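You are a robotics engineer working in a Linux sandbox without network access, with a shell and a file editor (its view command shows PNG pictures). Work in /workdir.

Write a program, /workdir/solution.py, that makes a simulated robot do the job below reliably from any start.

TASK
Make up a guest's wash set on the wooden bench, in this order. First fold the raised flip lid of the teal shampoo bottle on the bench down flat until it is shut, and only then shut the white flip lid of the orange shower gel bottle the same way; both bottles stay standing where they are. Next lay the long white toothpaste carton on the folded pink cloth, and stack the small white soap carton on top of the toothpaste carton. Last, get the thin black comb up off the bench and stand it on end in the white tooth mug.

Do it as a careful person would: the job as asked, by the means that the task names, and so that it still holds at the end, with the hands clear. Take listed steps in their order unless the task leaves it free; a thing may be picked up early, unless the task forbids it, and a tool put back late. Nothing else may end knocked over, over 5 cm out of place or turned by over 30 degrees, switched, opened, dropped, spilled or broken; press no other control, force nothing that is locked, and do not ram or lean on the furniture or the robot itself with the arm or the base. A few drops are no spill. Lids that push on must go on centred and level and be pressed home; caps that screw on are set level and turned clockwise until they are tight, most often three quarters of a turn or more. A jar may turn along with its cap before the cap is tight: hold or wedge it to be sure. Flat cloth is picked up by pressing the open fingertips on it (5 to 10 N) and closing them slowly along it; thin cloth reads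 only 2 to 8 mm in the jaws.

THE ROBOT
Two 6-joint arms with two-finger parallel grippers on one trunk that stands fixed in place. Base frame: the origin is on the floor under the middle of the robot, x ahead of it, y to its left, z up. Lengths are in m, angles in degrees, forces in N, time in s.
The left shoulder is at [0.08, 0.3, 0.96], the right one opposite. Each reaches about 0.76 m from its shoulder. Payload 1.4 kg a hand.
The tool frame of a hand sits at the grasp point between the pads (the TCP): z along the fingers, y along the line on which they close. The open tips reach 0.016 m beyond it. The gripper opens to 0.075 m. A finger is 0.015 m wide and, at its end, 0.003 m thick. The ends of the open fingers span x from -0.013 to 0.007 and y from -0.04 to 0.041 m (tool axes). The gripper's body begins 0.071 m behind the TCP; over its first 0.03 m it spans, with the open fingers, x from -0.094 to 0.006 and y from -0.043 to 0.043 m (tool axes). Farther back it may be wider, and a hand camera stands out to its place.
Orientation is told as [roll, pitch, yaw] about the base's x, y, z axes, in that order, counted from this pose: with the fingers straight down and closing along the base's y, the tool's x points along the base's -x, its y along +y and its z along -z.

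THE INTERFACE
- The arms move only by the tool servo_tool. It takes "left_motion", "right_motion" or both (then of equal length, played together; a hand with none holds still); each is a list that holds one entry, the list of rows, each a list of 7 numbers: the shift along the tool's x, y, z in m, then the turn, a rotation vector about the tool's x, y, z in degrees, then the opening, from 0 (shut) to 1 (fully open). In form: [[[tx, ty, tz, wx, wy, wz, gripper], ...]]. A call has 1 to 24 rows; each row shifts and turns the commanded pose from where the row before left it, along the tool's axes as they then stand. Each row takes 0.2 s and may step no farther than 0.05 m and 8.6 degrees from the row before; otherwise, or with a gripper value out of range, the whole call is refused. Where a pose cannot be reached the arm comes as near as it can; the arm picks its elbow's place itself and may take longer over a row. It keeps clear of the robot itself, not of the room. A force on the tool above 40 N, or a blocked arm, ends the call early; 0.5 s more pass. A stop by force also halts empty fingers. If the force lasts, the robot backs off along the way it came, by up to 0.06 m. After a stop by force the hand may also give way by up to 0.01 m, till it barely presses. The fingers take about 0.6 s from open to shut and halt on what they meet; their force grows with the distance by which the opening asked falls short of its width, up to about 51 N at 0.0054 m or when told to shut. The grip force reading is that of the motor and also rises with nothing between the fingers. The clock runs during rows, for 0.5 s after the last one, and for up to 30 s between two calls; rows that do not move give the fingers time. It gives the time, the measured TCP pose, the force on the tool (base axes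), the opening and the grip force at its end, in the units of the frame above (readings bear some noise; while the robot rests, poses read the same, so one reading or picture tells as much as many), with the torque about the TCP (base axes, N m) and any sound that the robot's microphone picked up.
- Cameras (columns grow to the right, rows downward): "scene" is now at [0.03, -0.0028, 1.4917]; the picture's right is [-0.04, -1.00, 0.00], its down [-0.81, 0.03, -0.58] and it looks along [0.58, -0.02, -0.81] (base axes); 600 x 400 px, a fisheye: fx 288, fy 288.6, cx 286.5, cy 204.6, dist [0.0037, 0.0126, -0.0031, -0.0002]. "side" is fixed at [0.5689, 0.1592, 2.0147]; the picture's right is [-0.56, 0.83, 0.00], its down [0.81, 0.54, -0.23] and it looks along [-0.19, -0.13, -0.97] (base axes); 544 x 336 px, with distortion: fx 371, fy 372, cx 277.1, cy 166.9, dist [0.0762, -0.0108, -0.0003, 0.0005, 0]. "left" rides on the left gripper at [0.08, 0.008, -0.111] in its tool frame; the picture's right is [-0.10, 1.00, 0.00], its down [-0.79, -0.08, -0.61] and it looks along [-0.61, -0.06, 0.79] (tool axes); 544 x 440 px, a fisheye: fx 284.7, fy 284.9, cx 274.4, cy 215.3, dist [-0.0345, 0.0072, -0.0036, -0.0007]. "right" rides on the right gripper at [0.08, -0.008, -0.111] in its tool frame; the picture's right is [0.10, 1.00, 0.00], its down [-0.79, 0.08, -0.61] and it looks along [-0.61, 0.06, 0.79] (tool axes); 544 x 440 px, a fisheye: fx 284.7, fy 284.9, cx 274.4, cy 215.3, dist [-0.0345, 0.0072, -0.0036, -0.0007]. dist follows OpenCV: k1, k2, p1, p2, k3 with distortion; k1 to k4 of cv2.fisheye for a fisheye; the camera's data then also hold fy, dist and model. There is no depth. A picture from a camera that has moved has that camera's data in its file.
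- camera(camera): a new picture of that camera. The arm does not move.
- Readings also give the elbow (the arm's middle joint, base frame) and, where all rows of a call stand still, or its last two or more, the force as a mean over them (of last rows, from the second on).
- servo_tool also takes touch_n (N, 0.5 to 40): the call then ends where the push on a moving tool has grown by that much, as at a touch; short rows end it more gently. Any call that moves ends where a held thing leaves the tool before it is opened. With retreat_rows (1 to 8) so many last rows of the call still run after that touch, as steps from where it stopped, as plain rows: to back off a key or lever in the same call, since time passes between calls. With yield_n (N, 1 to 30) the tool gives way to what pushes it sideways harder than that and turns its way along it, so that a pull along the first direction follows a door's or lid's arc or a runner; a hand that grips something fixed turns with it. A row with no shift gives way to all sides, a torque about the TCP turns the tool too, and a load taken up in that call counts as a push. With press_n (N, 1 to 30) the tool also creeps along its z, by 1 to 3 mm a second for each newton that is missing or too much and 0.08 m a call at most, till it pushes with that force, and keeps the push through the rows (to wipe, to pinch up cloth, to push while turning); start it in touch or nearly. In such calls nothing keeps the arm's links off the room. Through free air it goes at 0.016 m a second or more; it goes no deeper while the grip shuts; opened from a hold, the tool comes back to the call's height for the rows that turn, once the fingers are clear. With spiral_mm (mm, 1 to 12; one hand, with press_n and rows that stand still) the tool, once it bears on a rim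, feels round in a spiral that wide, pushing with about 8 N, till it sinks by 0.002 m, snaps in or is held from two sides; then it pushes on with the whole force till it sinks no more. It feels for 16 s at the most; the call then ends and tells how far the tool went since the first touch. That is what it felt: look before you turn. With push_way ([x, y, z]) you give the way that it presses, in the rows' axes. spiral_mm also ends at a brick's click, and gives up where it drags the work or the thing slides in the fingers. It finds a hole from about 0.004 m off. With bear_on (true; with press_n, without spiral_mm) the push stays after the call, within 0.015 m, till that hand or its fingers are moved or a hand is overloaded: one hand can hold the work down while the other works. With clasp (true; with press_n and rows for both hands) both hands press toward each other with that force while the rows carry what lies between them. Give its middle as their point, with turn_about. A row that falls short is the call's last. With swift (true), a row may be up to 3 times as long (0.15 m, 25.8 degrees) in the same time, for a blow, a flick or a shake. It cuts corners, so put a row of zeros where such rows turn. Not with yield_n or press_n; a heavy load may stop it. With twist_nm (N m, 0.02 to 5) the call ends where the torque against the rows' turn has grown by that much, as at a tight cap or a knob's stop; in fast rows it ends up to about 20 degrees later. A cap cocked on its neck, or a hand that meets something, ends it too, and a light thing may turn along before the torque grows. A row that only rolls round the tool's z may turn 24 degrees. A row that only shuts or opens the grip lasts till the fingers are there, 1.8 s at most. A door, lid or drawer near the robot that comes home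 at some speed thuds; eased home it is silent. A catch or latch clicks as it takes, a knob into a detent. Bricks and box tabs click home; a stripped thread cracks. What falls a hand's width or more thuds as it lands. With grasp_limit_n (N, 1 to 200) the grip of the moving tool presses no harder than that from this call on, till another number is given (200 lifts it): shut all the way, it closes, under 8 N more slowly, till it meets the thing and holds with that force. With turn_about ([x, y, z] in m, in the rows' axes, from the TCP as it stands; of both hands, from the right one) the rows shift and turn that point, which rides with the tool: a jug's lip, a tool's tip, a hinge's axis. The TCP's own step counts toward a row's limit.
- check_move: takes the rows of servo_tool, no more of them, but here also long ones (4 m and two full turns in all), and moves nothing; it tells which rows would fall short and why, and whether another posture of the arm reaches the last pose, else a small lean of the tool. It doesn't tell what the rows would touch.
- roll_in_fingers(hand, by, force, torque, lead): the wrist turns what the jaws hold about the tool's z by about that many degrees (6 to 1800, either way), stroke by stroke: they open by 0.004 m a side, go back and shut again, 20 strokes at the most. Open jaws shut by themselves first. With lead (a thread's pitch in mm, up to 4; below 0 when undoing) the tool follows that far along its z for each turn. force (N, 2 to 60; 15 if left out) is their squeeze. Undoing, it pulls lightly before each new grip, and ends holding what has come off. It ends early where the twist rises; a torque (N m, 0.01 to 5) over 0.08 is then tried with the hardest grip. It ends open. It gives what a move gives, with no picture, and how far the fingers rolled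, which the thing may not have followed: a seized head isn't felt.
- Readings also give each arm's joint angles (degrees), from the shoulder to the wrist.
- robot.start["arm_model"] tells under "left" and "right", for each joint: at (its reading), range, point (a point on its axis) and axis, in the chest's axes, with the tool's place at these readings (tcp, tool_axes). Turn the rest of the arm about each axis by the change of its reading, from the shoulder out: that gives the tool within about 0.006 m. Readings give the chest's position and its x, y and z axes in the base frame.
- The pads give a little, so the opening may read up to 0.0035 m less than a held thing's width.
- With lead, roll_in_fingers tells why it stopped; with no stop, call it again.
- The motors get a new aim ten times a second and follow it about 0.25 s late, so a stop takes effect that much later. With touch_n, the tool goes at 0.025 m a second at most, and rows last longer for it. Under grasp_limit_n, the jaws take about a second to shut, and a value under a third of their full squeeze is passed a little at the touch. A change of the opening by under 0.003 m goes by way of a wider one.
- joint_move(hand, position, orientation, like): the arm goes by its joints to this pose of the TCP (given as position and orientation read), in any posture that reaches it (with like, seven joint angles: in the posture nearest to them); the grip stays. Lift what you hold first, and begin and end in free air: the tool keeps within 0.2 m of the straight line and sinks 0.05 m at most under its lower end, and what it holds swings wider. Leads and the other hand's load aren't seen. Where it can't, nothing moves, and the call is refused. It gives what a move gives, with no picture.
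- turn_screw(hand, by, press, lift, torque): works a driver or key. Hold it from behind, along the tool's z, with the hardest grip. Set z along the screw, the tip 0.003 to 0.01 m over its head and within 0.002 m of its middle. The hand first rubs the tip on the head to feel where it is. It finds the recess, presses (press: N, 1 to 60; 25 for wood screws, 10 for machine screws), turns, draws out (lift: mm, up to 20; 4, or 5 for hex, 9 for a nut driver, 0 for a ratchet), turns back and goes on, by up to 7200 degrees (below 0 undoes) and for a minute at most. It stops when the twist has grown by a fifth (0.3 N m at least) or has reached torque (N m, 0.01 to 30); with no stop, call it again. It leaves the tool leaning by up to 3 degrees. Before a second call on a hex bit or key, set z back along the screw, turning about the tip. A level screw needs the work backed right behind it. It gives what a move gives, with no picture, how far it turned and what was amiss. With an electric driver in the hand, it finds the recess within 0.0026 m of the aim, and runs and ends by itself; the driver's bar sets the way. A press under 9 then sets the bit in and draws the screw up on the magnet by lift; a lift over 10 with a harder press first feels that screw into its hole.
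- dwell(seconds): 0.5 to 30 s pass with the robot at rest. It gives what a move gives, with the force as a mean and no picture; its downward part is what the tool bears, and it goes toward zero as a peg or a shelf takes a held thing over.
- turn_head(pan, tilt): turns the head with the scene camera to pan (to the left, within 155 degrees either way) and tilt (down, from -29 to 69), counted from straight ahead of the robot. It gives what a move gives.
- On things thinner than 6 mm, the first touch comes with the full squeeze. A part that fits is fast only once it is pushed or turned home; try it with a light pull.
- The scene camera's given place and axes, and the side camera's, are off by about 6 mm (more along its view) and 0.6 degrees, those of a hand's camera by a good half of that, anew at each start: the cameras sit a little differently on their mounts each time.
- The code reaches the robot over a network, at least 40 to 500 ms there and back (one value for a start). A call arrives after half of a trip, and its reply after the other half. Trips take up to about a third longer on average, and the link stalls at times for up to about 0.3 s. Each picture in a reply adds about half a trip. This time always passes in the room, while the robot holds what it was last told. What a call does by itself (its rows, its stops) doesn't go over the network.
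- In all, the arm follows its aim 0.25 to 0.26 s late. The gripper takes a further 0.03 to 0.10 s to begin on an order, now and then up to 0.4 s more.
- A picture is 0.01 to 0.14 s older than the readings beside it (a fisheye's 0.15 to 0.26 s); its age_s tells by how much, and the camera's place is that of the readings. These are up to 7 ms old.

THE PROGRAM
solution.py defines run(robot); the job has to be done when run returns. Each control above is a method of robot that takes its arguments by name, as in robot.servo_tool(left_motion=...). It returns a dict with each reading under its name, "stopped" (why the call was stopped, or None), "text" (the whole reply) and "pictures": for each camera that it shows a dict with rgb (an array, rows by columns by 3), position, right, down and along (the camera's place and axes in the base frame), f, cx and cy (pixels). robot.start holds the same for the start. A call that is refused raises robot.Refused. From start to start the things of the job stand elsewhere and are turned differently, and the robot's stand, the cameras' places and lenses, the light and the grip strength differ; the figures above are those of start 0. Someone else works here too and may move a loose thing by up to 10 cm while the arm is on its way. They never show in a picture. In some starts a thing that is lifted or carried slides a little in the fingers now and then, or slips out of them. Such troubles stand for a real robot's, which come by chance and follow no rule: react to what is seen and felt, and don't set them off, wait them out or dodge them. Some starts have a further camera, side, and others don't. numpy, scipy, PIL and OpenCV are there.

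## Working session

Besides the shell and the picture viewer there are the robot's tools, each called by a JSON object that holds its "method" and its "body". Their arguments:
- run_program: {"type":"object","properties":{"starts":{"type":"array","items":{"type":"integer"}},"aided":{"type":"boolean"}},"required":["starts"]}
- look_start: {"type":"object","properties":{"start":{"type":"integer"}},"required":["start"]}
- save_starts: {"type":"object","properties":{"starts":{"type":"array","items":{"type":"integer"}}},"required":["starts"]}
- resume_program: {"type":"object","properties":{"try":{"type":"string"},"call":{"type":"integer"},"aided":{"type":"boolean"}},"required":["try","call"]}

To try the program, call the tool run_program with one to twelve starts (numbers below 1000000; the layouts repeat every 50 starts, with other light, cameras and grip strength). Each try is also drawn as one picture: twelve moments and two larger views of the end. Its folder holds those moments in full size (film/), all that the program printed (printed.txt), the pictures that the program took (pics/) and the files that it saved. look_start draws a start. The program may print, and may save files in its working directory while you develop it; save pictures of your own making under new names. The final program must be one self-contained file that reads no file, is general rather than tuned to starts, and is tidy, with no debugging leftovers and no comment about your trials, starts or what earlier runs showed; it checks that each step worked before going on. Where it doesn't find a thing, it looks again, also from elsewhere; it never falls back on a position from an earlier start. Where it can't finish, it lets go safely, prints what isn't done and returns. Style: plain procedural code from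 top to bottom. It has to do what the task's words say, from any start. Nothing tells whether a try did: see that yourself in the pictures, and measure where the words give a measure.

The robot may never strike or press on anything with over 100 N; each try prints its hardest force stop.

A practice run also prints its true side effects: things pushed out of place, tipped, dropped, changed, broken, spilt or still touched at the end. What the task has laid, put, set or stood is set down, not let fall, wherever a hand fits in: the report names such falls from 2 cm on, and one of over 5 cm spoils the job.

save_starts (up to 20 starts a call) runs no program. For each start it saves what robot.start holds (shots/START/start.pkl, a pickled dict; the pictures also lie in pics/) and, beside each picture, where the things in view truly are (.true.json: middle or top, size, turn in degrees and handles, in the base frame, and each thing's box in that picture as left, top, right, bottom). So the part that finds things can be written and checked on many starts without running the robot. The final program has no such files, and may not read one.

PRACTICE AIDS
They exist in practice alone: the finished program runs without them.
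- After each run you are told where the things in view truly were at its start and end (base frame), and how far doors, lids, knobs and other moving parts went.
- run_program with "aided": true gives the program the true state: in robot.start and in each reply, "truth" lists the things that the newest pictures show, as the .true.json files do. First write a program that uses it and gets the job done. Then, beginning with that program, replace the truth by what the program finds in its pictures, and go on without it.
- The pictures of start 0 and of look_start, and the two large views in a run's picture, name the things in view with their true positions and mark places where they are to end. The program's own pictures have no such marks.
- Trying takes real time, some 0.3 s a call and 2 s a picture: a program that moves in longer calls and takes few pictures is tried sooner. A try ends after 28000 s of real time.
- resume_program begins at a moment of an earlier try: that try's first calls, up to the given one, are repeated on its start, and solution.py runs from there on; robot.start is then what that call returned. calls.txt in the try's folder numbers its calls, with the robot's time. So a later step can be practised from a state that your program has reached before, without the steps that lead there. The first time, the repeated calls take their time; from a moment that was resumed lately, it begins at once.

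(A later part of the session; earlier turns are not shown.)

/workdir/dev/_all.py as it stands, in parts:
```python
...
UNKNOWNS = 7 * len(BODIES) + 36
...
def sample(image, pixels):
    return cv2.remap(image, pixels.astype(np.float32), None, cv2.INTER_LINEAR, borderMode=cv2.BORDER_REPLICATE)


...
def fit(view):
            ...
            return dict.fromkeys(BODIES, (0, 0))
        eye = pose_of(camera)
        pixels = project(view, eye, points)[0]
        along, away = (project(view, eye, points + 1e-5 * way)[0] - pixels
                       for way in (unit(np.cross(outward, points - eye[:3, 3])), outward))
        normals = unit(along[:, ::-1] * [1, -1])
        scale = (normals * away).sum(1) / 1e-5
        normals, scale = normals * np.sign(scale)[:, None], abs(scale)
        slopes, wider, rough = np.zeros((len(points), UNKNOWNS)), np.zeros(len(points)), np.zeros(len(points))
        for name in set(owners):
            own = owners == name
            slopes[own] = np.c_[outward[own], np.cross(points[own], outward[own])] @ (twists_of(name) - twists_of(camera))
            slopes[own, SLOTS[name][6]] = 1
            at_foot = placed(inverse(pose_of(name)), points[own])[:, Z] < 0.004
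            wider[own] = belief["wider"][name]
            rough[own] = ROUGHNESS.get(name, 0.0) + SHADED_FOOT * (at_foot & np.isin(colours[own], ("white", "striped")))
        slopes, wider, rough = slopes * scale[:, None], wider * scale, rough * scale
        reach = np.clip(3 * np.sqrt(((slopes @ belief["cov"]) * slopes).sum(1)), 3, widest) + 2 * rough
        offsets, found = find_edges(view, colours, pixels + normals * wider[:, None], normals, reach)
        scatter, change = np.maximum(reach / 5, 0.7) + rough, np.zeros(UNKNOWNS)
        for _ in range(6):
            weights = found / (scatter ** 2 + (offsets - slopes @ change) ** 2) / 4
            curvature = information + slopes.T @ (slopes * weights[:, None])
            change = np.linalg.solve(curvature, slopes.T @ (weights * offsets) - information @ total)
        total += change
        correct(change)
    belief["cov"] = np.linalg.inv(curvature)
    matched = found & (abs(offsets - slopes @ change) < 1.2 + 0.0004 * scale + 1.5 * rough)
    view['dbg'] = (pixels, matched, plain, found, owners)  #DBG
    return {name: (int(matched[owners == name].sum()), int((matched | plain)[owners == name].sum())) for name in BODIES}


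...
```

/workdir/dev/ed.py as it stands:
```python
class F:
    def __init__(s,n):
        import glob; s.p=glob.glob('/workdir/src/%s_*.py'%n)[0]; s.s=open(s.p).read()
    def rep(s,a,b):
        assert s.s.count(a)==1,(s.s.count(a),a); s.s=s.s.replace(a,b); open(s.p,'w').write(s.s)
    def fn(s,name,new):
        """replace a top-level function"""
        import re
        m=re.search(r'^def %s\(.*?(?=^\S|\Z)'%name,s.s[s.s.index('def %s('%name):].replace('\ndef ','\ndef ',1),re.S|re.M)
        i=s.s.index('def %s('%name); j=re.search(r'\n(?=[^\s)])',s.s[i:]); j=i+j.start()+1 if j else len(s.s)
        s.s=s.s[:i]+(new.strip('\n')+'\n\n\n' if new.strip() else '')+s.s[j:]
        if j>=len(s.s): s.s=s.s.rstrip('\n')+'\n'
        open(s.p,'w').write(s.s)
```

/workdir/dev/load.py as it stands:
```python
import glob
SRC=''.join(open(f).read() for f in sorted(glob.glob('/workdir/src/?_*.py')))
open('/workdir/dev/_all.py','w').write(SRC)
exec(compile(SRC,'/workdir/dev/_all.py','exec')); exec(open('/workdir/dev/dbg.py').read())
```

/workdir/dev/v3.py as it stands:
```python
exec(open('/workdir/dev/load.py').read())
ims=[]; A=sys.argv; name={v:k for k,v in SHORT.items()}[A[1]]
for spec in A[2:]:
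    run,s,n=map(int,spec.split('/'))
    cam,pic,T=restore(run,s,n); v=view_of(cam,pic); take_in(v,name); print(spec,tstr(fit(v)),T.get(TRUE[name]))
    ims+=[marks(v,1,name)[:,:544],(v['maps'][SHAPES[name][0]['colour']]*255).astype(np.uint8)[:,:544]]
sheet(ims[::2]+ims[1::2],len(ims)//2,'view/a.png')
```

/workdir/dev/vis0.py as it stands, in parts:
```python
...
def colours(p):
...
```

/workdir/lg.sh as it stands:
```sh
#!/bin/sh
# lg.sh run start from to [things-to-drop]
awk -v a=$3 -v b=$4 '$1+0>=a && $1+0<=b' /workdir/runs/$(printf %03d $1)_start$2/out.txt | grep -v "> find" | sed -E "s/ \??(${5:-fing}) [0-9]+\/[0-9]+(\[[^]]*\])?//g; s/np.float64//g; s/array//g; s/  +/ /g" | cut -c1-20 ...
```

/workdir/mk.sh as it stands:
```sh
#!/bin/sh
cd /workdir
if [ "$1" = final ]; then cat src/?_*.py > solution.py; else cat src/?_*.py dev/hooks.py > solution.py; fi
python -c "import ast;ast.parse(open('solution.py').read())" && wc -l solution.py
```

View /workdir/view/a.png

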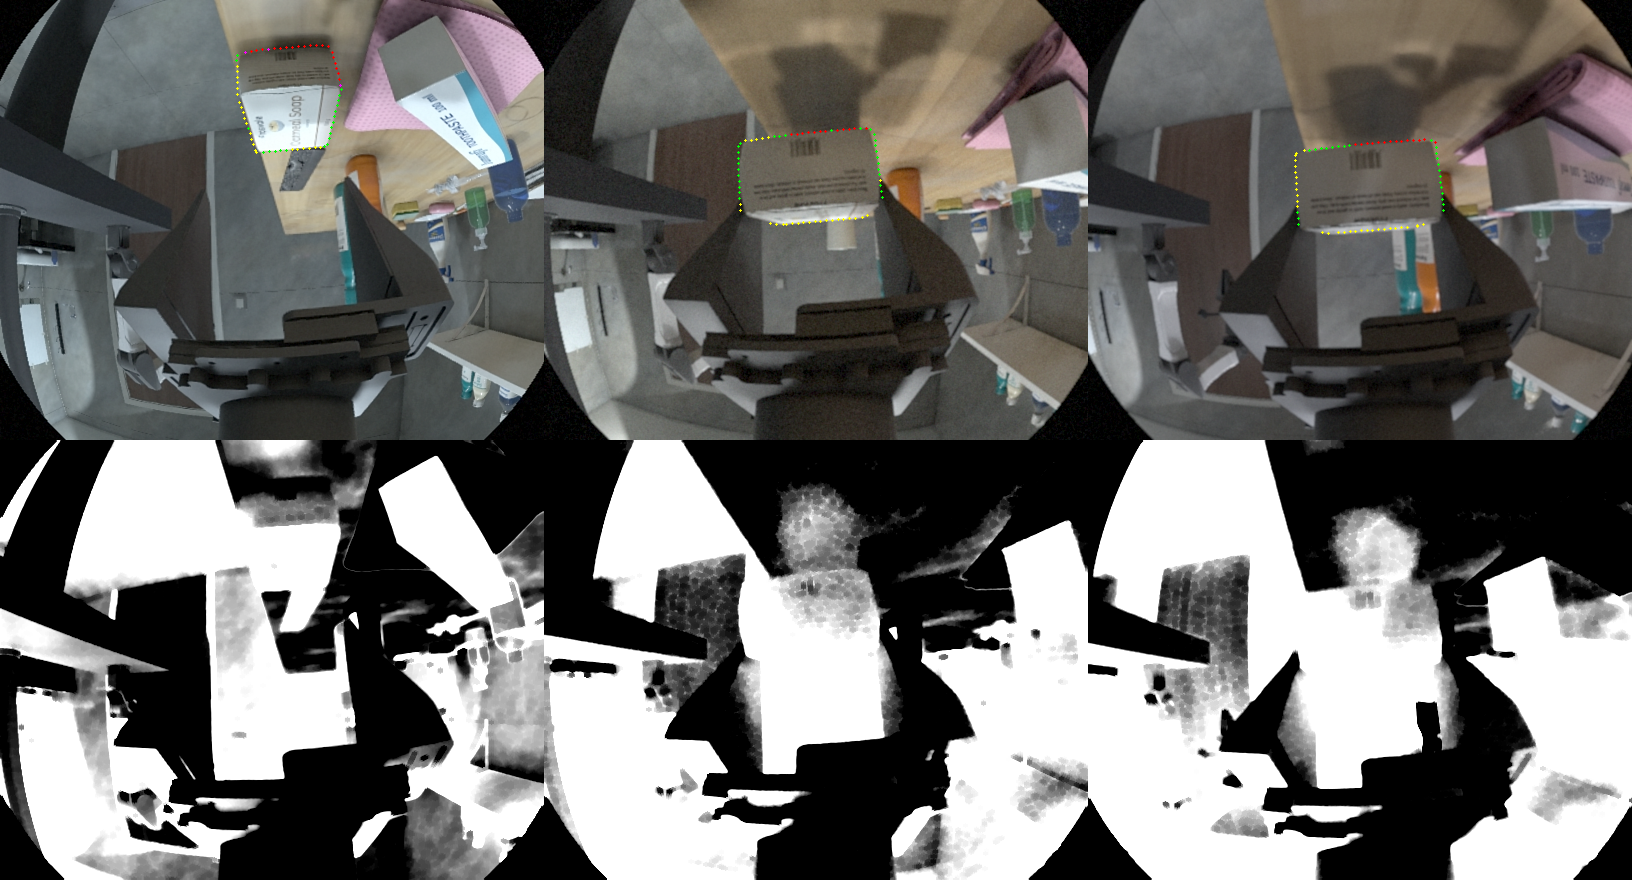

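```bash
cd /workdir && export OPENBLAS_NUM_THREADS=1; python - <<'E'
exec(open('/workdir/dev/ed.py').read())
c=F('c')
c.rep('''        slopes, wider, rough = np.zeros((len(points), UNKNOWNS)), np.zeros(len(points)), np.zeros(len(points))
''','''        slopes, wider, rough = np.zeros((len(points), UNKNOWNS)), np.zeros(len(points)), np.zeros(len(points))
        white = np.isin(colours, ("white", "striped"))
''')
c.rep('(at_foot & np.isin(colours[own], ("white", "striped")))','(at_foot & white[own])')
c.rep('''    view['dbg'] =''','''    # In deep shade, white takes on the tint of the wood.
    plain &= ~white | (sample(view["maps"]["light"], (pixels - 3 * normals)[None])[0] > -0.45)
    view['dbg'] =''')
E
python dev/v3.py soap 17/2/83 17/12/101 17/24/87 | cut -c1-100; ls runs/017_start2 | grep -v -E 'ov_|st_'; ./mk.sh
```

```text
17/2/83 teal 15/19 oran 19/20 clot 43/43 mug 1/2 comb 26/26 past 59/73 soap 20/20 bnch 23/23 fing 43
17/12/101 oran 14/14 clot 31/32 past 26/26 soap 28/34 bnch 28/28 fing 16/16 {'name': 'soap box', 'ce
17/24/87 teal 4/11 oran 9/14 clot 33/39 past 37/46 soap 24/38 bnch 26/26 fing 15/15 {'name': 'soap b
calls.txt
film
film.png
out.txt
pics
printed.txt
solution.py
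1539 solution.py
```

{"method": "run_program", "body": {"starts": [1,6,7,8,11,15,16,17,20,21], "aided": true}}

```text
start 1: the program ran to its end; ended at 383 s after 206 calls; force stops 0; side effects: none; picture: runs/018_start1/film.png
truly, at the start (base frame, m): shampoo bottle flip lid middle [0.578, -0.25, 1.064], turned to 110.0 degrees (shut 0.0, open 150.0); shower gel bottle flip lid middle [0.58, -0.13, 1.044], turned to 110.0 degrees (shut 0.0, open 150.0); toothpaste box middle [0.555, 0.293, 0.869], turned 6.0 degrees; folded cleaning cloth middle [0.728, 0.098, 0.86], turned 89.0 degrees; soap box middle [0.515, 0.05, 0.867], turned 90.0 degrees; comb middle [0.551, -0.173, 0.852], turned -92.0 degrees; tooth mug middle [0.561, -0.391, 0.9], turned -22.0 degrees; shampoo bottle middle [0.61, -0.25, 0.947], turned 90.0 degrees; shower gel bottle middle [0.61, -0.13, 0.938], turned 90.0 degrees; soap pump head middle [0.81, -0.26, 0.864], slid to -0.0 (shut 0.0, open 0.012); cleaning cupboard drawer middle [0.781, 0.34, 0.729], slid to 0.0 (shut 0.0, open 0.575); soap pump middle [0.842, -0.191, 0.866], turned -30.0 degrees; right soap cupboard door middle [0.537, -0.284, 0.461], turned to 0.0 degrees (shut 0.0, open 108.0)
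truly, at the end (base frame, m): shampoo bottle flip lid middle [0.61, -0.25, 1.05], turned to -0.0 degrees (shut 0.0, open 150.0); shower gel bottle flip lid middle [0.611, -0.13, 1.03], turned to -0.0 degrees (shut 0.0, open 150.0); toothpaste box middle [0.711, 0.102, 0.889], turned -22.0 degrees; folded cleaning cloth middle [0.728, 0.098, 0.86], turned 89.0 degrees; soap box middle [0.696, 0.109, 0.925], turned 157.0 degrees; comb middle [0.543, -0.392, 0.941], turned -178.0 degrees; tooth mug middle [0.561, -0.391, 0.9], turned -22.0 degrees; hand towel middle [-0.198, 0.682, 1.02], its own corners [[-0.342, 0.666, 0.868], [-0.057, 0.669, 0.871], [-0.061, 0.701, 0.898], [-0.338, 0.692, 0.9]], 7% lying open
truly, parts that move: shampoo bottle flip lid turns from 0 (shut) to 150 (open) degrees: 110 at the start, -0 to 110 on the way, -0 at the end; shower gel bottle flip lid turns from 0 (shut) to 150 (open) degrees: 110 at the start, -0 to 110 on the way, -0 at the end; soap pump head slides from 0 (shut) to 12 (open) mm: -0 at the start, -0 to -0 on the way, -0 at the end; cleaning cupboard drawer slides from 0 (shut) to 575 (open) mm: 0 at the start, 0 to 0 on the way, 0 at the end; right soap cupboard door turns from 0 (shut) to 108 (open) degrees: 0 at the start, 0 to 0 on the way, 0 at the end; left soap cupboard door turns from 0 (shut) to 108 (open) degrees: 0 at the start, 0 to 0 on the way, 0 at the end; pump sleeve turns from 0 (shut) to 360 (open) degrees: 0 at the start, 0 to 0 on the way, 0 at the end
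Trouble at 97 out of reach
Trouble at 126 stopped in row 7 (left hand): the held thing left the tool; the commanded pose is now the measured one
The wash set is made up.

start 6: the program ran to its end; ended at 253 s after 167 calls; force stops 0; side effects: comb is still touched; picture: runs/018_start6/film.png
truly, at the start (base frame, m): shampoo bottle flip lid middle [0.478, -0.15, 1.064], turned to 110.0 degrees (shut 0.0, open 150.0); shower gel bottle flip lid middle [0.48, -0.03, 1.044], turned to 110.0 degrees (shut 0.0, open 150.0); toothpaste box middle [0.507, 0.373, 0.869], turned 15.0 degrees; folded cleaning cloth middle [0.604, 0.194, 0.86], turned 45.0 degrees; soap box middle [0.415, 0.15, 0.867], turned 90.0 degrees; comb middle [0.417, -0.034, 0.852], turned 70.0 degrees; tooth mug middle [0.618, -0.228, 0.9], turned 56.0 degrees; shampoo bottle middle [0.51, -0.15, 0.947], turned 90.0 degrees; shower gel bottle middle [0.51, -0.03, 0.938], turned 90.0 degrees; sponge middle [0.72, -0.39, 0.866]; soap pump head middle [0.71, -0.16, 0.864], slid to -0.0 (shut 0.0, open 0.012); soap pump middle [0.742, -0.091, 0.866], turned -30.0 degrees; top drawer chest drawer middle [0.681, -0.56, 0.728], slid to 0.0 (shut 0.0, open 0.575); basin plug middle [0.71, -0.59, 0.863], turned 90.0 degrees; cleaning cupboard drawer middle [0.681, 0.44, 0.729], slid to 0.0 (shut 0.0, open 0.575); right soap cupboard door middle [0.437, -0.184, 0.461], turned to 0.0 degrees (shut 0.0, open 108.0)
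truly, at the end (base frame, m): shampoo bottle flip lid middle [0.51, -0.15, 1.05], turned to -0.0 degrees (shut 0.0, open 150.0); shower gel bottle flip lid middle [0.51, -0.03, 1.03], turned to -0.0 degrees (shut 0.0, open 150.0); toothpaste box middle [0.605, 0.194, 0.889], turned -4.0 degrees; folded cleaning cloth middle [0.604, 0.194, 0.86], turned 45.0 degrees; soap box middle [0.606, 0.194, 0.925], turned 177.0 degrees; comb middle [0.699, 0.035, 1.057], turned 151.0 degrees; tooth mug middle [0.618, -0.228, 0.9], turned 56.0 degrees; soap bottle middle [0.711, 0.03, 0.906], turned -90.0 degrees; soap pump head middle [0.843, 0.169, 0.99], slid to -0.0 (shut 0.0, open 0.012); pump sleeve middle [0.85, 0.17, 0.97], turned to -0.0 degrees (shut 0.0, open 360.0); shower gel bottle middle [0.51, -0.03, 0.938], turned 90.0 degrees; soap pump middle [0.85, 0.17, 0.915], turned -170.0 degrees; soap pump middle [0.742, -0.091, 0.866], turned -30.0 degrees; soap bottle middle [0.85, 0.17, 0.906], turned -170.0 degrees; bottle cap middle [0.81, 0.31, 1.048], turned -100.0 degrees; shampoo bottle middle [0.51, -0.15, 0.947], turned 90.0 degrees
truly, parts that move: shampoo bottle flip lid turns from 0 (shut) to 150 (open) degrees: 110 at the start, -0 to 110 on the way, -0 at the end; shower gel bottle flip lid turns from 0 (shut) to 150 (open) degrees: 110 at the start, -0 to 110 on the way, -0 at the end; soap pump head slides from 0 (shut) to 12 (open) mm: -0 at the start, -0 to -0 on the way, -0 at the end; top drawer chest drawer slides from 0 (shut) to 575 (open) mm: 0 at the start, 0 to 0 on the way, 0 at the end; cleaning cupboard drawer slides from 0 (shut) to 575 (open) mm: 0 at the start, 0 to 0 on the way, 0 at the end; right soap cupboard door turns from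 0 (shut) to 108 (open) degrees: 0 at the start, 0 to 0 on the way, 0 at the end; left soap cupboard door turns from 0 (shut) to 108 (open) degrees: 0 at the start, 0 to 0 on the way, 0 at the end; pump sleeve turns from 0 (shut) to 360 (open) degrees: -0 at the start, -0 to -0 on the way, -0 at the end
Trouble at 135 the comb caught on the mug
Trouble at 136 can't set the comb down as it is held
Trouble at 143 the comb caught on the mug
Trouble at 144 can't set the comb down as it is held
Trouble at 150 the comb caught on the mug
Trouble at 151 can't set the comb down as it is held
Trouble at 156 the comb caught on the mug
Trouble at 157 can't set the comb down as it is held
Trouble at 161 the comb caught on the mug
Trouble at 162 can't set the comb down as it is held
Trouble at 166 the comb caught on the mug
Trouble at 167 can't set the comb down as it is held
Not done: stand the comb in the mug

start 7: the program ran to its end; ended at 290 s after 134 calls; force stops 0; side effects: none; picture: runs/018_start7/film.png
truly, at the start (base frame, m): shampoo bottle flip lid middle [0.428, -0.15, 1.064], turned to 110.0 degrees (shut 0.0, open 150.0); shower gel bottle flip lid middle [0.43, -0.03, 1.044], turned to 110.0 degrees (shut 0.0, open 150.0); toothpaste box middle [0.534, 0.468, 0.869], turned -81.0 degrees; folded cleaning cloth middle [0.536, 0.184, 0.86], turned 88.0 degrees; soap box middle [0.382, 0.114, 0.867], turned 85.0 degrees; comb middle [0.378, -0.109, 0.852], turned -85.0 degrees; tooth mug middle [0.558, -0.28, 0.9], turned 101.0 degrees; shampoo bottle middle [0.46, -0.15, 0.947], turned 90.0 degrees; shower gel bottle middle [0.46, -0.03, 0.938], turned 90.0 degrees; sponge middle [0.67, -0.39, 0.866]; soap pump head middle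 [0.66, -0.16, 0.864], slid to -0.0 (shut 0.0, open 0.012); cleaning cupboard drawer middle [0.631, 0.44, 0.729], slid to 0.0 (shut 0.0, open 0.575); soap pump middle [0.692, -0.091, 0.866], turned -30.0 degrees; soap refill bottle middle [0.76, 0.31, 0.951], turned -100.0 degrees; top drawer chest drawer middle [0.631, -0.56, 0.728], slid to 0.0 (shut 0.0, open 0.575); soap bottle middle [0.67, 0.03, 0.906], turned -90.0 degrees
truly, at the end (base frame, m): shampoo bottle flip lid middle [0.46, -0.15, 1.05], turned to -0.0 degrees (shut 0.0, open 150.0); shower gel bottle flip lid middle [0.46, -0.03, 1.03], turned to -0.0 degrees (shut 0.0, open 150.0); toothpaste box middle [0.534, 0.183, 0.889], turned 157.0 degrees; folded cleaning cloth middle [0.536, 0.184, 0.86], turned 88.0 degrees; soap box middle [0.535, 0.184, 0.925], turned 157.0 degrees; comb middle [0.54, -0.275, 0.941], turned 166.0 degrees; tooth mug middle [0.558, -0.28, 0.9], turned 101.0 degrees
truly, parts that move: shampoo bottle flip lid turns from 0 (shut) to 150 (open) degrees: 110 at the start, -0 to 110 on the way, -0 at the end; shower gel bottle flip lid turns from 0 (shut) to 150 (open) degrees: 110 at the start, -0 to 110 on the way, -0 at the end; soap pump head slides from 0 (shut) to 12 (open) mm: -0 at the start, -0 to -0 on the way, -0 at the end; cleaning cupboard drawer slides from 0 (shut) to 575 (open) mm: 0 at the start, 0 to 0 on the way, 0 at the end; top drawer chest drawer slides from 0 (shut) to 575 (open) mm: 0 at the start, 0 to 0 on the way, 0 at the end; pump sleeve turns from 0 (shut) to 360 (open) degrees: -0 at the start, -0 to -0 on the way, -0 at the end; left soap cupboard door turns from 0 (shut) to 108 (open) degrees: 0 at the start, 0 to 0 on the way, 0 at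 the end; right soap cupboard door turns from 0 (shut) to 108 (open) degrees: 0 at the start, 0 to 0 on the way, 0 at the end
The wash set is made up.

start 8: the program ran to its end; ended at 267 s after 154 calls; force stops 0; side effects: none; picture: runs/018_start8/film.png
truly, at the start (base frame, m): shampoo bottle flip lid middle [0.478, -0.15, 1.064], turned to 110.0 degrees (shut 0.0, open 150.0); shower gel bottle flip lid middle [0.48, -0.03, 1.044], turned to 110.0 degrees (shut 0.0, open 150.0); toothpaste box middle [0.589, 0.355, 0.869], turned 20.0 degrees; folded cleaning cloth middle [0.623, 0.184, 0.86], turned 93.0 degrees; soap box middle [0.415, 0.15, 0.867], turned 90.0 degrees; comb middle [0.401, -0.043, 0.852], turned 96.0 degrees; tooth mug middle [0.547, -0.268, 0.9], turned -10.0 degrees; shampoo bottle middle [0.51, -0.15, 0.947], turned 90.0 degrees; shower gel bottle middle [0.51, -0.03, 0.938], turned 90.0 degrees; sponge middle [0.72, -0.39, 0.866]; soap pump head middle [0.71, -0.16, 0.864], slid to -0.0 (shut 0.0, open 0.012); cleaning cupboard drawer middle [0.681, 0.44, 0.729], slid to 0.0 (shut 0.0, open 0.575); soap pump middle [0.742, -0.091, 0.866], turned -30.0 degrees; soap refill bottle middle [0.81, 0.31, 0.951], turned -100.0 degrees; top drawer chest drawer middle [0.681, -0.56, 0.728], slid to 0.0 (shut 0.0, open 0.575); soap bottle middle [0.72, 0.03, 0.906], turned -90.0 degrees
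truly, at the end (base frame, m): shampoo bottle flip lid middle [0.51, -0.15, 1.05], turned to -0.0 degrees (shut 0.0, open 150.0); shower gel bottle flip lid middle [0.51, -0.03, 1.03], turned to -0.0 degrees (shut 0.0, open 150.0); toothpaste box middle [0.627, 0.186, 0.889], turned -16.0 degrees; folded cleaning cloth middle [0.625, 0.184, 0.86], turned 95.0 degrees; soap box middle [0.617, 0.186, 0.925], turned 163.0 degrees; comb middle [0.528, -0.269, 0.941], turned 3.0 degrees; tooth mug middle [0.547, -0.268, 0.9], turned -10.0 degrees
truly, parts that move: shampoo bottle flip lid turns from 0 (shut) to 150 (open) degrees: 110 at the start, -0 to 110 on the way, -0 at the end; shower gel bottle flip lid turns from 0 (shut) to 150 (open) degrees: 110 at the start, -0 to 110 on the way, -0 at the end; soap pump head slides from 0 (shut) to 12 (open) mm: -0 at the start, -0 to -0 on the way, -0 at the end; cleaning cupboard drawer slides from 0 (shut) to 575 (open) mm: 0 at the start, 0 to 0 on the way, 0 at the end; top drawer chest drawer slides from 0 (shut) to 575 (open) mm: 0 at the start, 0 to 0 on the way, 0 at the end; right soap cupboard door turns from 0 (shut) to 108 (open) degrees: 0 at the start, 0 to 0 on the way, 0 at the end; left soap cupboard door turns from 0 (shut) to 108 (open) degrees: 0 at the start, 0 to 0 on the way, 0 at the end; pump sleeve turns from 0 (shut) to 360 (open) degrees: -0 at the start, -0 to -0 on the way, -0 at the end
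Trouble at 90 stopped in row 15 (left hand): the held thing left the tool; the commanded pose is now the measured one
The wash set is made up.

start 11: the program ran to its end; ended at 295 s after 166 calls; force stops 0; side effects: none; picture: runs/018_start11/film.png
truly, at the start (base frame, m): shampoo bottle flip lid middle [0.578, -0.15, 1.064], turned to 110.0 degrees (shut 0.0, open 150.0); shower gel bottle flip lid middle [0.58, -0.03, 1.044], turned to 110.0 degrees (shut 0.0, open 150.0); toothpaste box middle [0.581, 0.401, 0.869], turned 170.0 degrees; folded cleaning cloth middle [0.716, 0.181, 0.86], turned -74.0 degrees; soap box middle [0.515, 0.15, 0.867], turned 90.0 degrees; comb middle [0.523, -0.045, 0.852], turned 105.0 degrees; tooth mug middle [0.558, -0.301, 0.9], turned -170.0 degrees; shampoo bottle middle [0.61, -0.15, 0.947], turned 90.0 degrees; shower gel bottle middle [0.61, -0.03, 0.938], turned 90.0 degrees; sponge middle [0.82, -0.39, 0.866]; soap pump head middle [0.81, -0.16, 0.864], slid to -0.0 (shut 0.0, open 0.012); cleaning cupboard drawer middle [0.781, 0.44, 0.729], slid to 0.0 (shut 0.0, open 0.575)
truly, at the end (base frame, m): shampoo bottle flip lid middle [0.61, -0.15, 1.05], turned to -0.0 degrees (shut 0.0, open 150.0); shower gel bottle flip lid middle [0.61, -0.03, 1.03], turned to -0.0 degrees (shut 0.0, open 150.0); toothpaste box middle [0.723, 0.181, 0.889], turned 156.0 degrees; folded cleaning cloth middle [0.716, 0.181, 0.86], turned -74.0 degrees; soap box middle [0.716, 0.187, 0.925], turned 166.0 degrees; comb middle [0.547, -0.287, 0.941], turned 127.0 degrees; tooth mug middle [0.559, -0.302, 0.9], turned -169.0 degrees; hand towel middle [-0.198, 0.782, 1.02], its own corners [[-0.342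, 0.766, 0.868], [-0.057, 0.769, 0.871], [-0.061, 0.801, 0.898], [-0.338, 0.792, 0.9]], 7% lying open
truly, parts that move: shampoo bottle flip lid turns from 0 (shut) to 150 (open) degrees: 110 at the start, -0 to 110 on the way, -0 at the end; shower gel bottle flip lid turns from 0 (shut) to 150 (open) degrees: 110 at the start, -0 to 110 on the way, -0 at the end; soap pump head slides from 0 (shut) to 12 (open) mm: -0 at the start, -0 to -0 on the way, -0 at the end; cleaning cupboard drawer slides from 0 (shut) to 575 (open) mm: 0 at the start, 0 to 0 on the way, 0 at the end; left soap cupboard door turns from 0 (shut) to 108 (open) degrees: 0 at the start, 0 to 0 on the way, 0 at the end; pump sleeve turns from 0 (shut) to 360 (open) degrees: -0 at the start, -0 to -0 on the way, -0 at the end
The wash set is made up.

start 15: the program ran to its end; ended at 662 s after 295 calls; force stops 0; side effects: none; picture: runs/018_start15/film.png
truly, at the start (base frame, m): shampoo bottle flip lid middle [0.578, -0.15, 1.064], turned to 110.0 degrees (shut 0.0, open 150.0); shower gel bottle flip lid middle [0.58, -0.03, 1.044], turned to 110.0 degrees (shut 0.0, open 150.0); toothpaste box middle [0.657, 0.41, 0.869], turned -122.0 degrees; folded cleaning cloth middle [0.709, 0.186, 0.86], turned -60.0 degrees; soap box middle [0.515, 0.15, 0.867], turned 90.0 degrees; comb middle [0.525, -0.091, 0.852], turned -81.0 degrees; tooth mug middle [0.531, -0.343, 0.9], turned 5.0 degrees; shampoo bottle middle [0.61, -0.15, 0.947], turned 90.0 degrees; shower gel bottle middle [0.61, -0.03, 0.938], turned 90.0 degrees; sponge middle [0.82, -0.39, 0.866]; soap pump head middle [0.81, -0.16, 0.864], slid to -0.0 (shut 0.0, open 0.012); cleaning cupboard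 drawer middle [0.781, 0.44, 0.729], slid to 0.0 (shut 0.0, open 0.575)
truly, at the end (base frame, m): shampoo bottle flip lid middle [0.61, -0.15, 1.05], turned to -0.0 degrees (shut 0.0, open 150.0); shower gel bottle flip lid middle [0.61, -0.03, 1.03], turned to -0.0 degrees (shut 0.0, open 150.0); toothpaste box middle [0.713, 0.184, 0.889], turned 159.0 degrees; folded cleaning cloth middle [0.709, 0.186, 0.86], turned -60.0 degrees; soap box middle [0.707, 0.19, 0.925], turned 159.0 degrees; comb middle [0.524, -0.332, 0.941], turned 71.0 degrees; tooth mug middle [0.518, -0.35, 0.9], turned 33.0 degrees; hand towel middle [-0.198, 0.782, 1.02], its own corners [[-0.342, 0.766, 0.868], [-0.057, 0.769, 0.871], [-0.061, 0.801, 0.898], [-0.338, 0.792, 0.9]], 7% lying open
truly, parts that move: shampoo bottle flip lid turns from 0 (shut) to 150 (open) degrees: 110 at the start, -0 to 110 on the way, -0 at the end; shower gel bottle flip lid turns from 0 (shut) to 150 (open) degrees: 110 at the start, -0 to 110 on the way, -0 at the end; soap pump head slides from 0 (shut) to 12 (open) mm: -0 at the start, -0 to -0 on the way, -0 at the end; cleaning cupboard drawer slides from 0 (shut) to 575 (open) mm: 0 at the start, 0 to 0 on the way, 0 at the end; left soap cupboard door turns from 0 (shut) to 108 (open) degrees: 0 at the start, 0 to 0 on the way, 0 at the end; right soap cupboard door turns from 0 (shut) to 108 (open) degrees: 0 at the start, 0 to 0 on the way, 0 at the end; top drawer chest drawer slides from 0 (shut) to 575 (open) mm: 0 at the start, 0 to 0 on the way, 0 at the end
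Trouble at 171 can't find the comb
Trouble at 202 can't find the comb
Trouble at 233 can't find the comb
Trouble at 264 can't find the comb
Trouble at 295 can't find the comb
Not done: stand the comb in the mug

start 16: the program ran to its end; ended at 299 s after 149 calls; force stops 0; side effects: none; picture: runs/018_start16/film.png
truly, at the start (base frame, m): shampoo bottle flip lid middle [0.428, -0.15, 1.064], turned to 110.0 degrees (shut 0.0, open 150.0); shower gel bottle flip lid middle [0.43, -0.03, 1.044], turned to 110.0 degrees (shut 0.0, open 150.0); toothpaste box middle [0.479, 0.434, 0.869], turned 27.0 degrees; folded cleaning cloth middle [0.567, 0.173, 0.86], turned -88.0 degrees; soap box middle [0.378, 0.133, 0.867], turned 72.0 degrees; comb middle [0.367, -0.059, 0.852], turned -70.0 degrees; tooth mug middle [0.564, -0.351, 0.9], turned 133.0 degrees; shampoo bottle middle [0.46, -0.15, 0.947], turned 90.0 degrees; shower gel bottle middle [0.46, -0.03, 0.938], turned 90.0 degrees; sponge middle [0.67, -0.39, 0.866]; soap pump head middle [0.66, -0.16, 0.864], slid to -0.0 (shut 0.0, open 0.012); cleaning cupboard drawer middle [0.631, 0.44, 0.729], slid to 0.0 (shut 0.0, open 0.575); soap pump middle [0.692, -0.091, 0.866], turned -30.0 degrees; soap refill bottle middle [0.76, 0.31, 0.951], turned -100.0 degrees; soap bottle middle [0.67, 0.03, 0.906], turned -90.0 degrees; top drawer chest drawer middle [0.631, -0.56, 0.728], slid to 0.0 (shut 0.0, open 0.575)
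truly, at the end (base frame, m): shampoo bottle flip lid middle [0.46, -0.15, 1.05], turned to -0.0 degrees (shut 0.0, open 150.0); shower gel bottle flip lid middle [0.46, -0.03, 1.03], turned to -0.0 degrees (shut 0.0, open 150.0); toothpaste box middle [0.578, 0.174, 0.889], turned -28.0 degrees; folded cleaning cloth middle [0.567, 0.173, 0.86], turned -88.0 degrees; soap box middle [0.582, 0.175, 0.925], turned 152.0 degrees; comb middle [0.546, -0.356, 0.941], turned 15.0 degrees; tooth mug middle [0.564, -0.351, 0.9], turned 133.0 degrees
truly, parts that move: shampoo bottle flip lid turns from 0 (shut) to 150 (open) degrees: 110 at the start, -0 to 110 on the way, -0 at the end; shower gel bottle flip lid turns from 0 (shut) to 150 (open) degrees: 110 at the start, -0 to 110 on the way, -0 at the end; soap pump head slides from 0 (shut) to 12 (open) mm: -0 at the start, -0 to -0 on the way, -0 at the end; cleaning cupboard drawer slides from 0 (shut) to 575 (open) mm: 0 at the start, 0 to 0 on the way, 0 at the end; top drawer chest drawer slides from 0 (shut) to 575 (open) mm: 0 at the start, 0 to 0 on the way, 0 at the end; left soap cupboard door turns from 0 (shut) to 108 (open) degrees: 0 at the start, 0 to 0 on the way, 0 at the end; right soap cupboard door turns from 0 (shut) to 108 (open) degrees: 0 at the start, 0 to 0 on the way, 0 at the end
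The wash set is made up.

start 17: the program ran to its end; ended at 225 s after 129 calls; force stops 0; side effects: none; picture: runs/018_start17/film.png
truly, at the start (base frame, m): shampoo bottle flip lid middle [0.478, -0.1, 1.064], turned to 110.0 degrees (shut 0.0, open 150.0); shower gel bottle flip lid middle [0.48, 0.02, 1.044], turned to 110.0 degrees (shut 0.0, open 150.0); toothpaste box middle [0.472, 0.464, 0.869], turned 8.0 degrees; folded cleaning cloth middle [0.588, 0.233, 0.86], turned -114.0 degrees; soap box middle [0.415, 0.2, 0.867], turned 90.0 degrees; comb middle [0.422, -0.005, 0.852], turned 72.0 degrees; tooth mug middle [0.481, -0.219, 0.9], turned 128.0 degrees; shampoo bottle middle [0.51, -0.1, 0.947], turned 90.0 degrees; shower gel bottle middle [0.51, 0.02, 0.938], turned 90.0 degrees; cleaning cupboard drawer middle [0.681, 0.49, 0.729], slid to 0.0 (shut 0.0, open 0.575); soap bottle middle [0.72, 0.08, 0.906], turned -90.0 degrees; sponge middle [0.72, -0.34, 0.866]; soap refill bottle middle [0.81, 0.36, 0.951], turned -100.0 degrees; soap pump head middle [0.71, -0.11, 0.864], slid to -0.0 (shut 0.0, open 0.012); bottle cap middle [0.81, 0.36, 1.048], turned -100.0 degrees
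truly, at the end (base frame, m): shampoo bottle flip lid middle [0.51, -0.1, 1.05], turned to -0.0 degrees (shut 0.0, open 150.0); shower gel bottle flip lid middle [0.51, 0.02, 1.03], turned to -0.0 degrees (shut 0.0, open 150.0); toothpaste box middle [0.587, 0.228, 0.889], turned 6.0 degrees; folded cleaning cloth middle [0.588, 0.233, 0.86], turned -114.0 degrees; soap box middle [0.585, 0.23, 0.925], turned -173.0 degrees; comb middle [0.485, -0.221, 0.946], turned -49.0 degrees; tooth mug middle [0.481, -0.219, 0.9], turned 128.0 degrees
truly, parts that move: shampoo bottle flip lid turns from 0 (shut) to 150 (open) degrees: 110 at the start, -0 to 110 on the way, -0 at the end; shower gel bottle flip lid turns from 0 (shut) to 150 (open) degrees: 110 at the start, -0 to 110 on the way, -0 at the end; cleaning cupboard drawer slides from 0 (shut) to 575 (open) mm: 0 at the start, 0 to 0 on the way, 0 at the end; soap pump head slides from 0 (shut) to 12 (open) mm: -0 at the start, -0 to -0 on the way, -0 at the end; left soap cupboard door turns from 0 (shut) to 108 (open) degrees: 0 at the start, 0 to 0 on the way, 0 at the end; right soap cupboard door turns from 0 (shut) to 108 (open) degrees: 0 at the start, 0 to 0 on the way, 0 at the end; pump sleeve turns from 0 (shut) to 360 (open) degrees: 0 at the start, 0 to 0 on the way, 0 at the end
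The wash set is made up.

start 20: the program ran to its end; ended at 578 s after 300 calls; force stops 1, the hardest at 40 N; side effects: none; picture: runs/018_start20/film.png
truly, at the start (base frame, m): shampoo bottle flip lid middle [0.578, -0.15, 1.064], turned to 110.0 degrees (shut 0.0, open 150.0); shower gel bottle flip lid middle [0.58, -0.03, 1.044], turned to 110.0 degrees (shut 0.0, open 150.0); toothpaste box middle [0.692, 0.336, 0.869], turned -178.0 degrees; folded cleaning cloth middle [0.65, 0.17, 0.86], turned 90.0 degrees; soap box middle [0.515, 0.15, 0.867], turned 90.0 degrees; comb middle [0.499, -0.092, 0.852], turned 93.0 degrees; tooth mug middle [0.512, -0.262, 0.9], turned -165.0 degrees; shampoo bottle middle [0.61, -0.15, 0.947], turned 90.0 degrees; shower gel bottle middle [0.61, -0.03, 0.938], turned 90.0 degrees; cleaning cupboard drawer middle [0.781, 0.44, 0.729], slid to 0.0 (shut 0.0, open 0.575)
truly, at the end (base frame, m): shampoo bottle flip lid middle [0.61, -0.15, 1.05], turned to -0.0 degrees (shut 0.0, open 150.0); shower gel bottle flip lid middle [0.61, -0.03, 1.03], turned to -0.0 degrees (shut 0.0, open 150.0); toothpaste box middle [0.65, 0.17, 0.889], turned 140.0 degrees; folded cleaning cloth middle [0.65, 0.17, 0.86], turned 90.0 degrees; soap box middle [0.658, 0.173, 0.925], turned 160.0 degrees; comb middle [0.535, -0.404, 0.852], turned -78.0 degrees; tooth mug middle [0.544, -0.259, 0.9], turned -161.0 degrees; hand towel middle [-0.198, 0.782, 1.02], its own corners [[-0.342, 0.766, 0.868], [-0.057, 0.769, 0.871], [-0.061, 0.801, 0.898], [-0.338, 0.792, 0.9]], 7% lying open
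truly, parts that move: shampoo bottle flip lid turns from 0 (shut) to 150 (open) degrees: 110 at the start, -0 to 110 on the way, -0 at the end; shower gel bottle flip lid turns from 0 (shut) to 150 (open) degrees: 110 at the start, -0 to 110 on the way, -0 at the end; cleaning cupboard drawer slides from 0 (shut) to 575 (open) mm: 0 at the start, 0 to 0 on the way, 0 at the end; soap pump head slides from 0 (shut) to 12 (open) mm: -0 at the start, -0 to -0 on the way, -0 at the end; left soap cupboard door turns from 0 (shut) to 108 (open) degrees: 0 at the start, 0 to 0 on the way, 0 at the end; right soap cupboard door turns from 0 (shut) to 108 (open) degrees: 0 at the start, 0 to 0 on the way, 0 at the end; top drawer chest drawer slides from 0 (shut) to 575 (open) mm: 0 at the start, 0 to 0 on the way, 0 at the end; second drawer chest drawer slides from 0 (shut) to 575 (open) mm: 0 at the start, 0 to 0 on the way, 0 at the end
Trouble at 138 the comb caught on the mug
Trouble at 173 stopped in row 4 (right hand): the held thing left the tool; the commanded pose is now the measured one
Trouble at 189 stopped in row 2 (right hand): the force on the tool passed its limit at 40 N (the readings are from after the stop); the commanded pose is now the measured one
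Trouble at 220 the comb caught on the mug
Trouble at 262 the comb caught on the mug
Trouble at 295 stopped in row 4 (right hand): the held thing left the tool; the commanded pose is now the measured one
Not done: stand the comb in the mug

start 21: the program ran to its end; ended at 257 s after 139 calls; force stops 0; side effects: none; picture: runs/018_start21/film.png
truly, at the start (base frame, m): shampoo bottle flip lid middle [0.428, -0.2, 1.064], turned to 110.0 degrees (shut 0.0, open 150.0); shower gel bottle flip lid middle [0.43, -0.08, 1.044], turned to 110.0 degrees (shut 0.0, open 150.0); toothpaste box middle [0.486, 0.415, 0.869], turned 117.0 degrees; folded cleaning cloth middle [0.538, 0.126, 0.86], turned -70.0 degrees; soap box middle [0.364, 0.159, 0.867], turned 103.0 degrees; comb middle [0.357, -0.064, 0.852], turned -92.0 degrees; tooth mug middle [0.442, -0.295, 0.9], turned -163.0 degrees; shampoo bottle middle [0.46, -0.2, 0.947], turned 90.0 degrees; shower gel bottle middle [0.46, -0.08, 0.938], turned 90.0 degrees; cleaning cupboard drawer middle [0.631, 0.39, 0.729], slid to 0.0 (shut 0.0, open 0.575); soap refill bottle middle [0.76, 0.26, 0.951], turned -100.0 degrees; soap pump head middle [0.66, -0.21, 0.864], slid to -0.0 (shut 0.0, open 0.012); sponge middle [0.67, -0.44, 0.866]; soap pump middle [0.692, -0.141, 0.866], turned -30.0 degrees; face cloth middle [0.733, 0.507, 0.853], its own corners [[0.866, 0.38, 0.854], [0.861, 0.63, 0.853], [0.609, 0.628, 0.854], [0.614, 0.379, 0.853]], 100% lying open; bottle cap middle [0.76, 0.26, 1.048], turned -100.0 degrees
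truly, at the end (base frame, m): shampoo bottle flip lid middle [0.46, -0.2, 1.05], turned to -0.0 degrees (shut 0.0, open 150.0); shower gel bottle flip lid middle [0.46, -0.08, 1.03], turned to -0.0 degrees (shut 0.0, open 150.0); toothpaste box middle [0.542, 0.125, 0.889], turned 161.0 degrees; folded cleaning cloth middle [0.538, 0.126, 0.86], turned -70.0 degrees; soap box middle [0.545, 0.123, 0.925], turned 160.0 degrees; comb middle [0.453, -0.28, 0.941], turned 56.0 degrees; tooth mug middle [0.442, -0.295, 0.9], turned -163.0 degrees
truly, parts that move: shampoo bottle flip lid turns from 0 (shut) to 150 (open) degrees: 110 at the start, -0 to 110 on the way, -0 at the end; shower gel bottle flip lid turns from 0 (shut) to 150 (open) degrees: 110 at the start, -0 to 110 on the way, -0 at the end; cleaning cupboard drawer slides from 0 (shut) to 575 (open) mm: 0 at the start, 0 to 0 on the way, 0 at the end; soap pump head slides from 0 (shut) to 12 (open) mm: -0 at the start, -0 to -0 on the way, -0 at the end; right soap cupboard door turns from 0 (shut) to 108 (open) degrees: 0 at the start, 0 to 0 on the way, 0 at the end; left soap cupboard door turns from 0 (shut) to 108 (open) degrees: 0 at the start, 0 to 0 on the way, 0 at the end; pump sleeve turns from 0 (shut) to 360 (open) degrees: 0 at the start, 0 to 0 on the way, 0 at the end
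The wash set is made up.
```

```bash
cd /workdir; ./lg.sh 18 6 108 146 'teal|oran|fing|clot|past|soap'; echo; ./lg.sh 18 15 108 150 'teal|oran|fing|clot|past|soap'
```

```text
108 = settle (([-1.3, 0.4, 1. ]), (0.6))
109 look l f3 ?mug 1/1[112 262 -1] comb 94/108[7 1 0 0d] 
110 = plan_transfer 4.0 left x50 yaw-0 roll0 lean-15 False
111 = set_fingers l 0.058 -> 0.0580
111 = free_path ('l', 1, ([-17., 39., 50., 92., 15., -87.]))
113 look l f1 mug 22/25[111 262 -1] comb 68/76[7 1 0 0d] 
115 = settle (([ 0.4, 0.5, -0.4]), (0.3))
116 look l f3 mug 14/15[112 262 -1] comb 79/93[7 1 0 0d] 
118 = settle (([ 0.5, -0.2, 1.7]), (0.2))
120 = bear_down (True, ([-0.3, -0.7, -0.3]))
121 = set_fingers l 0.000 -> 0.0391
125 = settle (([ 5.6, -2.1, 5.1]), (1.6))
126 look l f2 mug 20/21[112 262 -1] comb 62/71[6 1 1 0d] 
126 > set_down left comb
126 = free_path ('l', 2, ([-22., 41., 44., 13., -2., -1.]))
129 look s f2 mug 23/24[112 262 -1] comb 11/11[7 5 2] 
130 look l f1 ?comb 6/6[8 6 2] 
133 = settle (([ 0.1, -1. , 0.2]), (0.3))
135 TROUBLE the comb caught on the mug ['stand_comb', 'transfer', 'set_down']
135 # g
135 > clear_hands
136 = set_fingers l 0.000 -> 0.0390
136 > set_down left comb
136 TROUBLE can't set the comb down as it is held ['clear_hands', 'set_down']
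136 # stand_comb comb
136 > set_down left comb
137 look s f1 mug 22/23[112 262 -1] ?comb 9/9[7 5 2] 
138 look l f1 ?comb 1/1[7 5 2] 
141 = settle (([-0.9, 0.6, -2.1]), (0.5))
143 TROUBLE the comb caught on the mug ['stand_comb', 'transfer', 'set_down']
143 # g
143 > clear_hands
144 = set_fingers l 0.000 -> 0.0390
144 > set_down left comb
144 TROUBLE can't set the comb down as it is held ['clear_hands', 'set_down']
144 # stand_comb comb
144 > set_down left comb
145 look s f1 mug 23/24[111 262 -1] ?comb 8/8[7 5 2] 
146 look l f1 ?comb 3/3[7 6 2] 

108 = set_fingers r 0.058 -> 0.0580
108 = free_path ('r', 2, ([ -1., 42., 49., 87., -25., 93.]))
110 look r f1 comb 67/68[-4 -4 -0 -0d] 
112 = settle (([1.2, 0.4, 0.2]), (0.1))
113 look r f1 comb 81/88[-4 -4 -0 -0d] 
113 = settle (([ 1.3, 0.3, -0.9]), (0.2))
115 = bear_down (True, ([ 0.5, -1.2, 0. ]))
116 = set_fingers r 0.000 -> 0.0393
118 = settle (([0.8, 0.3, 0.9]), (0.4))
119 look r f2 comb 67/74[-4 -4 2 0d] 
119 > set_down right comb
119 = free_path ('r', 3, ([-22., 15., 53., 65., -54., -39.]))
122 look s f2 mug 31/33[-5 -6 0] comb 16/27[-4 -6 -0] 
123 look r f2 comb 12/24[-5 -4 -1] 
125 = settle (([-0.7, -1.6, 0.6]), (0.2))
130 = bear_down (True, ([1.2, 0.3, 1.5]))
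131 = set_fingers r 0.075 -> 0.0750
132 = free_path ('r', 1, ([-70., 0., 85., 85., 0., 0.]))
134 look s f1 mug 30/31[-4 -5 0] ?comb 1/14[13 12 5] 
134 = comb_in_mug False
134 = free_path ('r', 1, ([ 4., 4., 66., 85., 14., 33.]))
136 look r f2 mug 38/38[-4 -5 1] ?comb 9/22[12 10 3] 
136 = free_path ('r', 1, ([-70., 0., 85., 85., 0., 0.]))
137 = comb_in_mug False
137 = free_path ('r', 1, ([-26., 13., 68., 77., -33., -47.]))
139 look r f1 mug 46/48[-4 -4 1] comb 10/14[12 9 3] 
139 = free_path ('r', 1, ([-70., 0., 85., 85., 0., 0.]))
140 = comb_in_mug False
140 # -> False cpu 10
140 # g
140 > clear_hands
140 # -> None cpu 0
140 # stand_comb comb
141 look s f2 mug 23/29[-4 -4 1] ?comb 2/7[18 -2 -88] MISSING comb
143 look s f2 mug 25/28[-4 -4 1] ?comb 1/8[21 -3 -87] MISSING comb
145 look s f2 mug 27/27[-5 -4 1] ?comb 3/6[23 -3 -86] MISSING comb
147 look s f2 mug 25/29[-5 -4 1] ?comb 0/5[25 -4 -86] MISSING comb
147 = free_path ('l', 1, ([15., 33., 57., 67., 18., 30.]))
149 look l f1 ?mug 10/10[-5 -4 1] ?comb 0/15[25 -4 -86] MISSING comb
149 = free_path ('l', 1, ([70., 0., 85., 85., 0., 0.]))
150 = free_path ('l', 1, ([ -4., 32., 58., 66., -18., -41.]))
```

```bash
cd /workdir && ./lg.sh 18 20 112 205 'teal|oran|fing|clot|past|soap' | grep -v -E 'settle|free_path'
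```

```text
112 look l f1 
114 look s f3 mug 32/35[4 3 0] comb 21/21[3 3 -1 -0d] 
114 = rests_on (np.True_, 'past', ([-1.1, 12. , 14.9]))
114 = rests_on (np.True_, 'soap', ([-2. , 6.2, 43.3]))
114 # -> True cpu 4
114 # stand_comb comb
115 look s f1 mug 33/35[4 3 0] comb 21/21[3 3 -1 -0d] 
115 = plan_transfer 6.2 right x-68 yaw-0 roll0 lean-15 False
116 look s f1 mug 33/35[4 3 0] comb 21/21[3 3 -1 -0d] 
116 > pick_up comb
116 = plan_transfer 6.2 right x-68 yaw-0 roll0 lean-15 False
117 = set_fingers r 0.058 -> 0.0582
119 look r f3 comb 36/48[2 2 -1 -0d] 
121 look r f2 comb 29/36[1 2 -1 -0d] 
123 = bear_down (True, ([ 0.2, -0.4, -0.5]))
124 = set_fingers r 0.000 -> 0.0391
129 look r f2 ?comb 9/19[1 13 -3 0d] 
129 > set_down right comb
132 look s f2 mug 27/28[1 2 0] comb 23/29[3 1 -11] 
133 look r f1 mug 35/35[-0 1 0] ?comb 3/3[-1 0 -12] 
138 TROUBLE the comb caught on the mug ['stand_comb', 'transfer', 'set_down']
138 # g
138 > clear_hands
139 = set_fingers r 0.000 -> 0.0391
139 > set_down right comb
142 look s f4 mug 26/35[-1 -0 1] comb 19/22[1 -12 -0 0d] 
143 look r f2 ?comb 7/28[1 -11 0 0d] 
151 = bear_down (True, ([-1.6, -0.6, 0.1]))
152 = set_fingers r 0.075 -> 0.0750
156 # -> None cpu 1
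156 # stand_comb comb
157 look s f4 mug 30/34[-0 -0 1] comb 33/34[0 -1 -0 1d] 
157 = plan_transfer 6.1 right x60 yaw180 roll0 lean-15 False
158 look s f1 mug 27/35[0 0 1] comb 33/34[0 -0 -0 1d] 
158 > pick_up comb
158 = plan_transfer 6.5 right x60 yaw180 roll0 lean-15 False
159 = set_fingers r 0.058 -> 0.0580
162 look r f3 comb 54/83[-1 -1 1 0d] 
166 look r f2 comb 43/71[-1 -1 1 0d] 
171 = bear_down (True, ([-0.4, 1.2, 0.1]))
172 = set_fingers r 0.000 -> 0.0391
173 !! servo_tool stopped stopped in row 4 (right hand): the held thing left the tool; the commanded pose is now the measured one heard None
173 TROUBLE stopped in row 4 (right hand): the held thing left the tool; the commanded pose is now the measured one ['stand_comb', 'transfer', 'pick_up', 'glide', 'follow', 'send']
173 # g
173 > clear_hands
174 = set_fingers r 0.000 -> 0.0000
175 = set_fingers r 0.058 -> 0.0580
178 # -> None cpu 0
178 # stand_comb comb
179 look s f4 mug 27/34[-0 -0 1] comb 33/34[-0 -0 0 -0d] 
179 = plan_transfer 6.4 right x60 yaw180 roll0 lean-15 False
180 look s f1 mug 28/34[0 -0 1] comb 33/34[-0 -0 0 -0d] 
180 > pick_up comb
180 = plan_transfer 6.8 right x60 yaw180 roll0 lean-15 False
181 = set_fingers r 0.058 -> 0.0580
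184 look r f3 comb 46/83[-1 -1 1 -0d] 
186 look r f3 comb 41/70[-1 -1 1 -0d] 
189 !! servo_tool stopped stopped in row 2 (right hand): the force on the tool passed its limit at 40 N (the readings are from after the stop); the commanded pose is now the measured one heard None
189 TROUBLE stopped in row 2 (right hand): the force on the tool passed its limit at 40 N (the readings are from after the stop); the commanded pose is now the measured one ['stand_comb', 'transfer', 
189 # g
189 > clear_hands
192 # -> None cpu 0
192 # stand_comb comb
193 look s f1 mug 27/34[-0 -1 1] comb 33/34[-1 -1 1 -0d] 
193 = plan_transfer 6.5 right x60 yaw180 roll0 lean-15 False
194 look s f1 mug 29/34[-0 -1 1] comb 33/34[-1 -1 1 -0d] 
194 > pick_up comb
194 = plan_transfer 6.7 right x60 yaw180 roll0 lean-15 False
195 = set_fingers r 0.058 -> 0.0580
198 look r f3 comb 48/82[-1 -1 1 -0d] 
200 look r f3 comb 45/71[-2 -1 1 -0d] 
205 = bear_down (True, ([ 1.8, -0.1, 1. ]))
```

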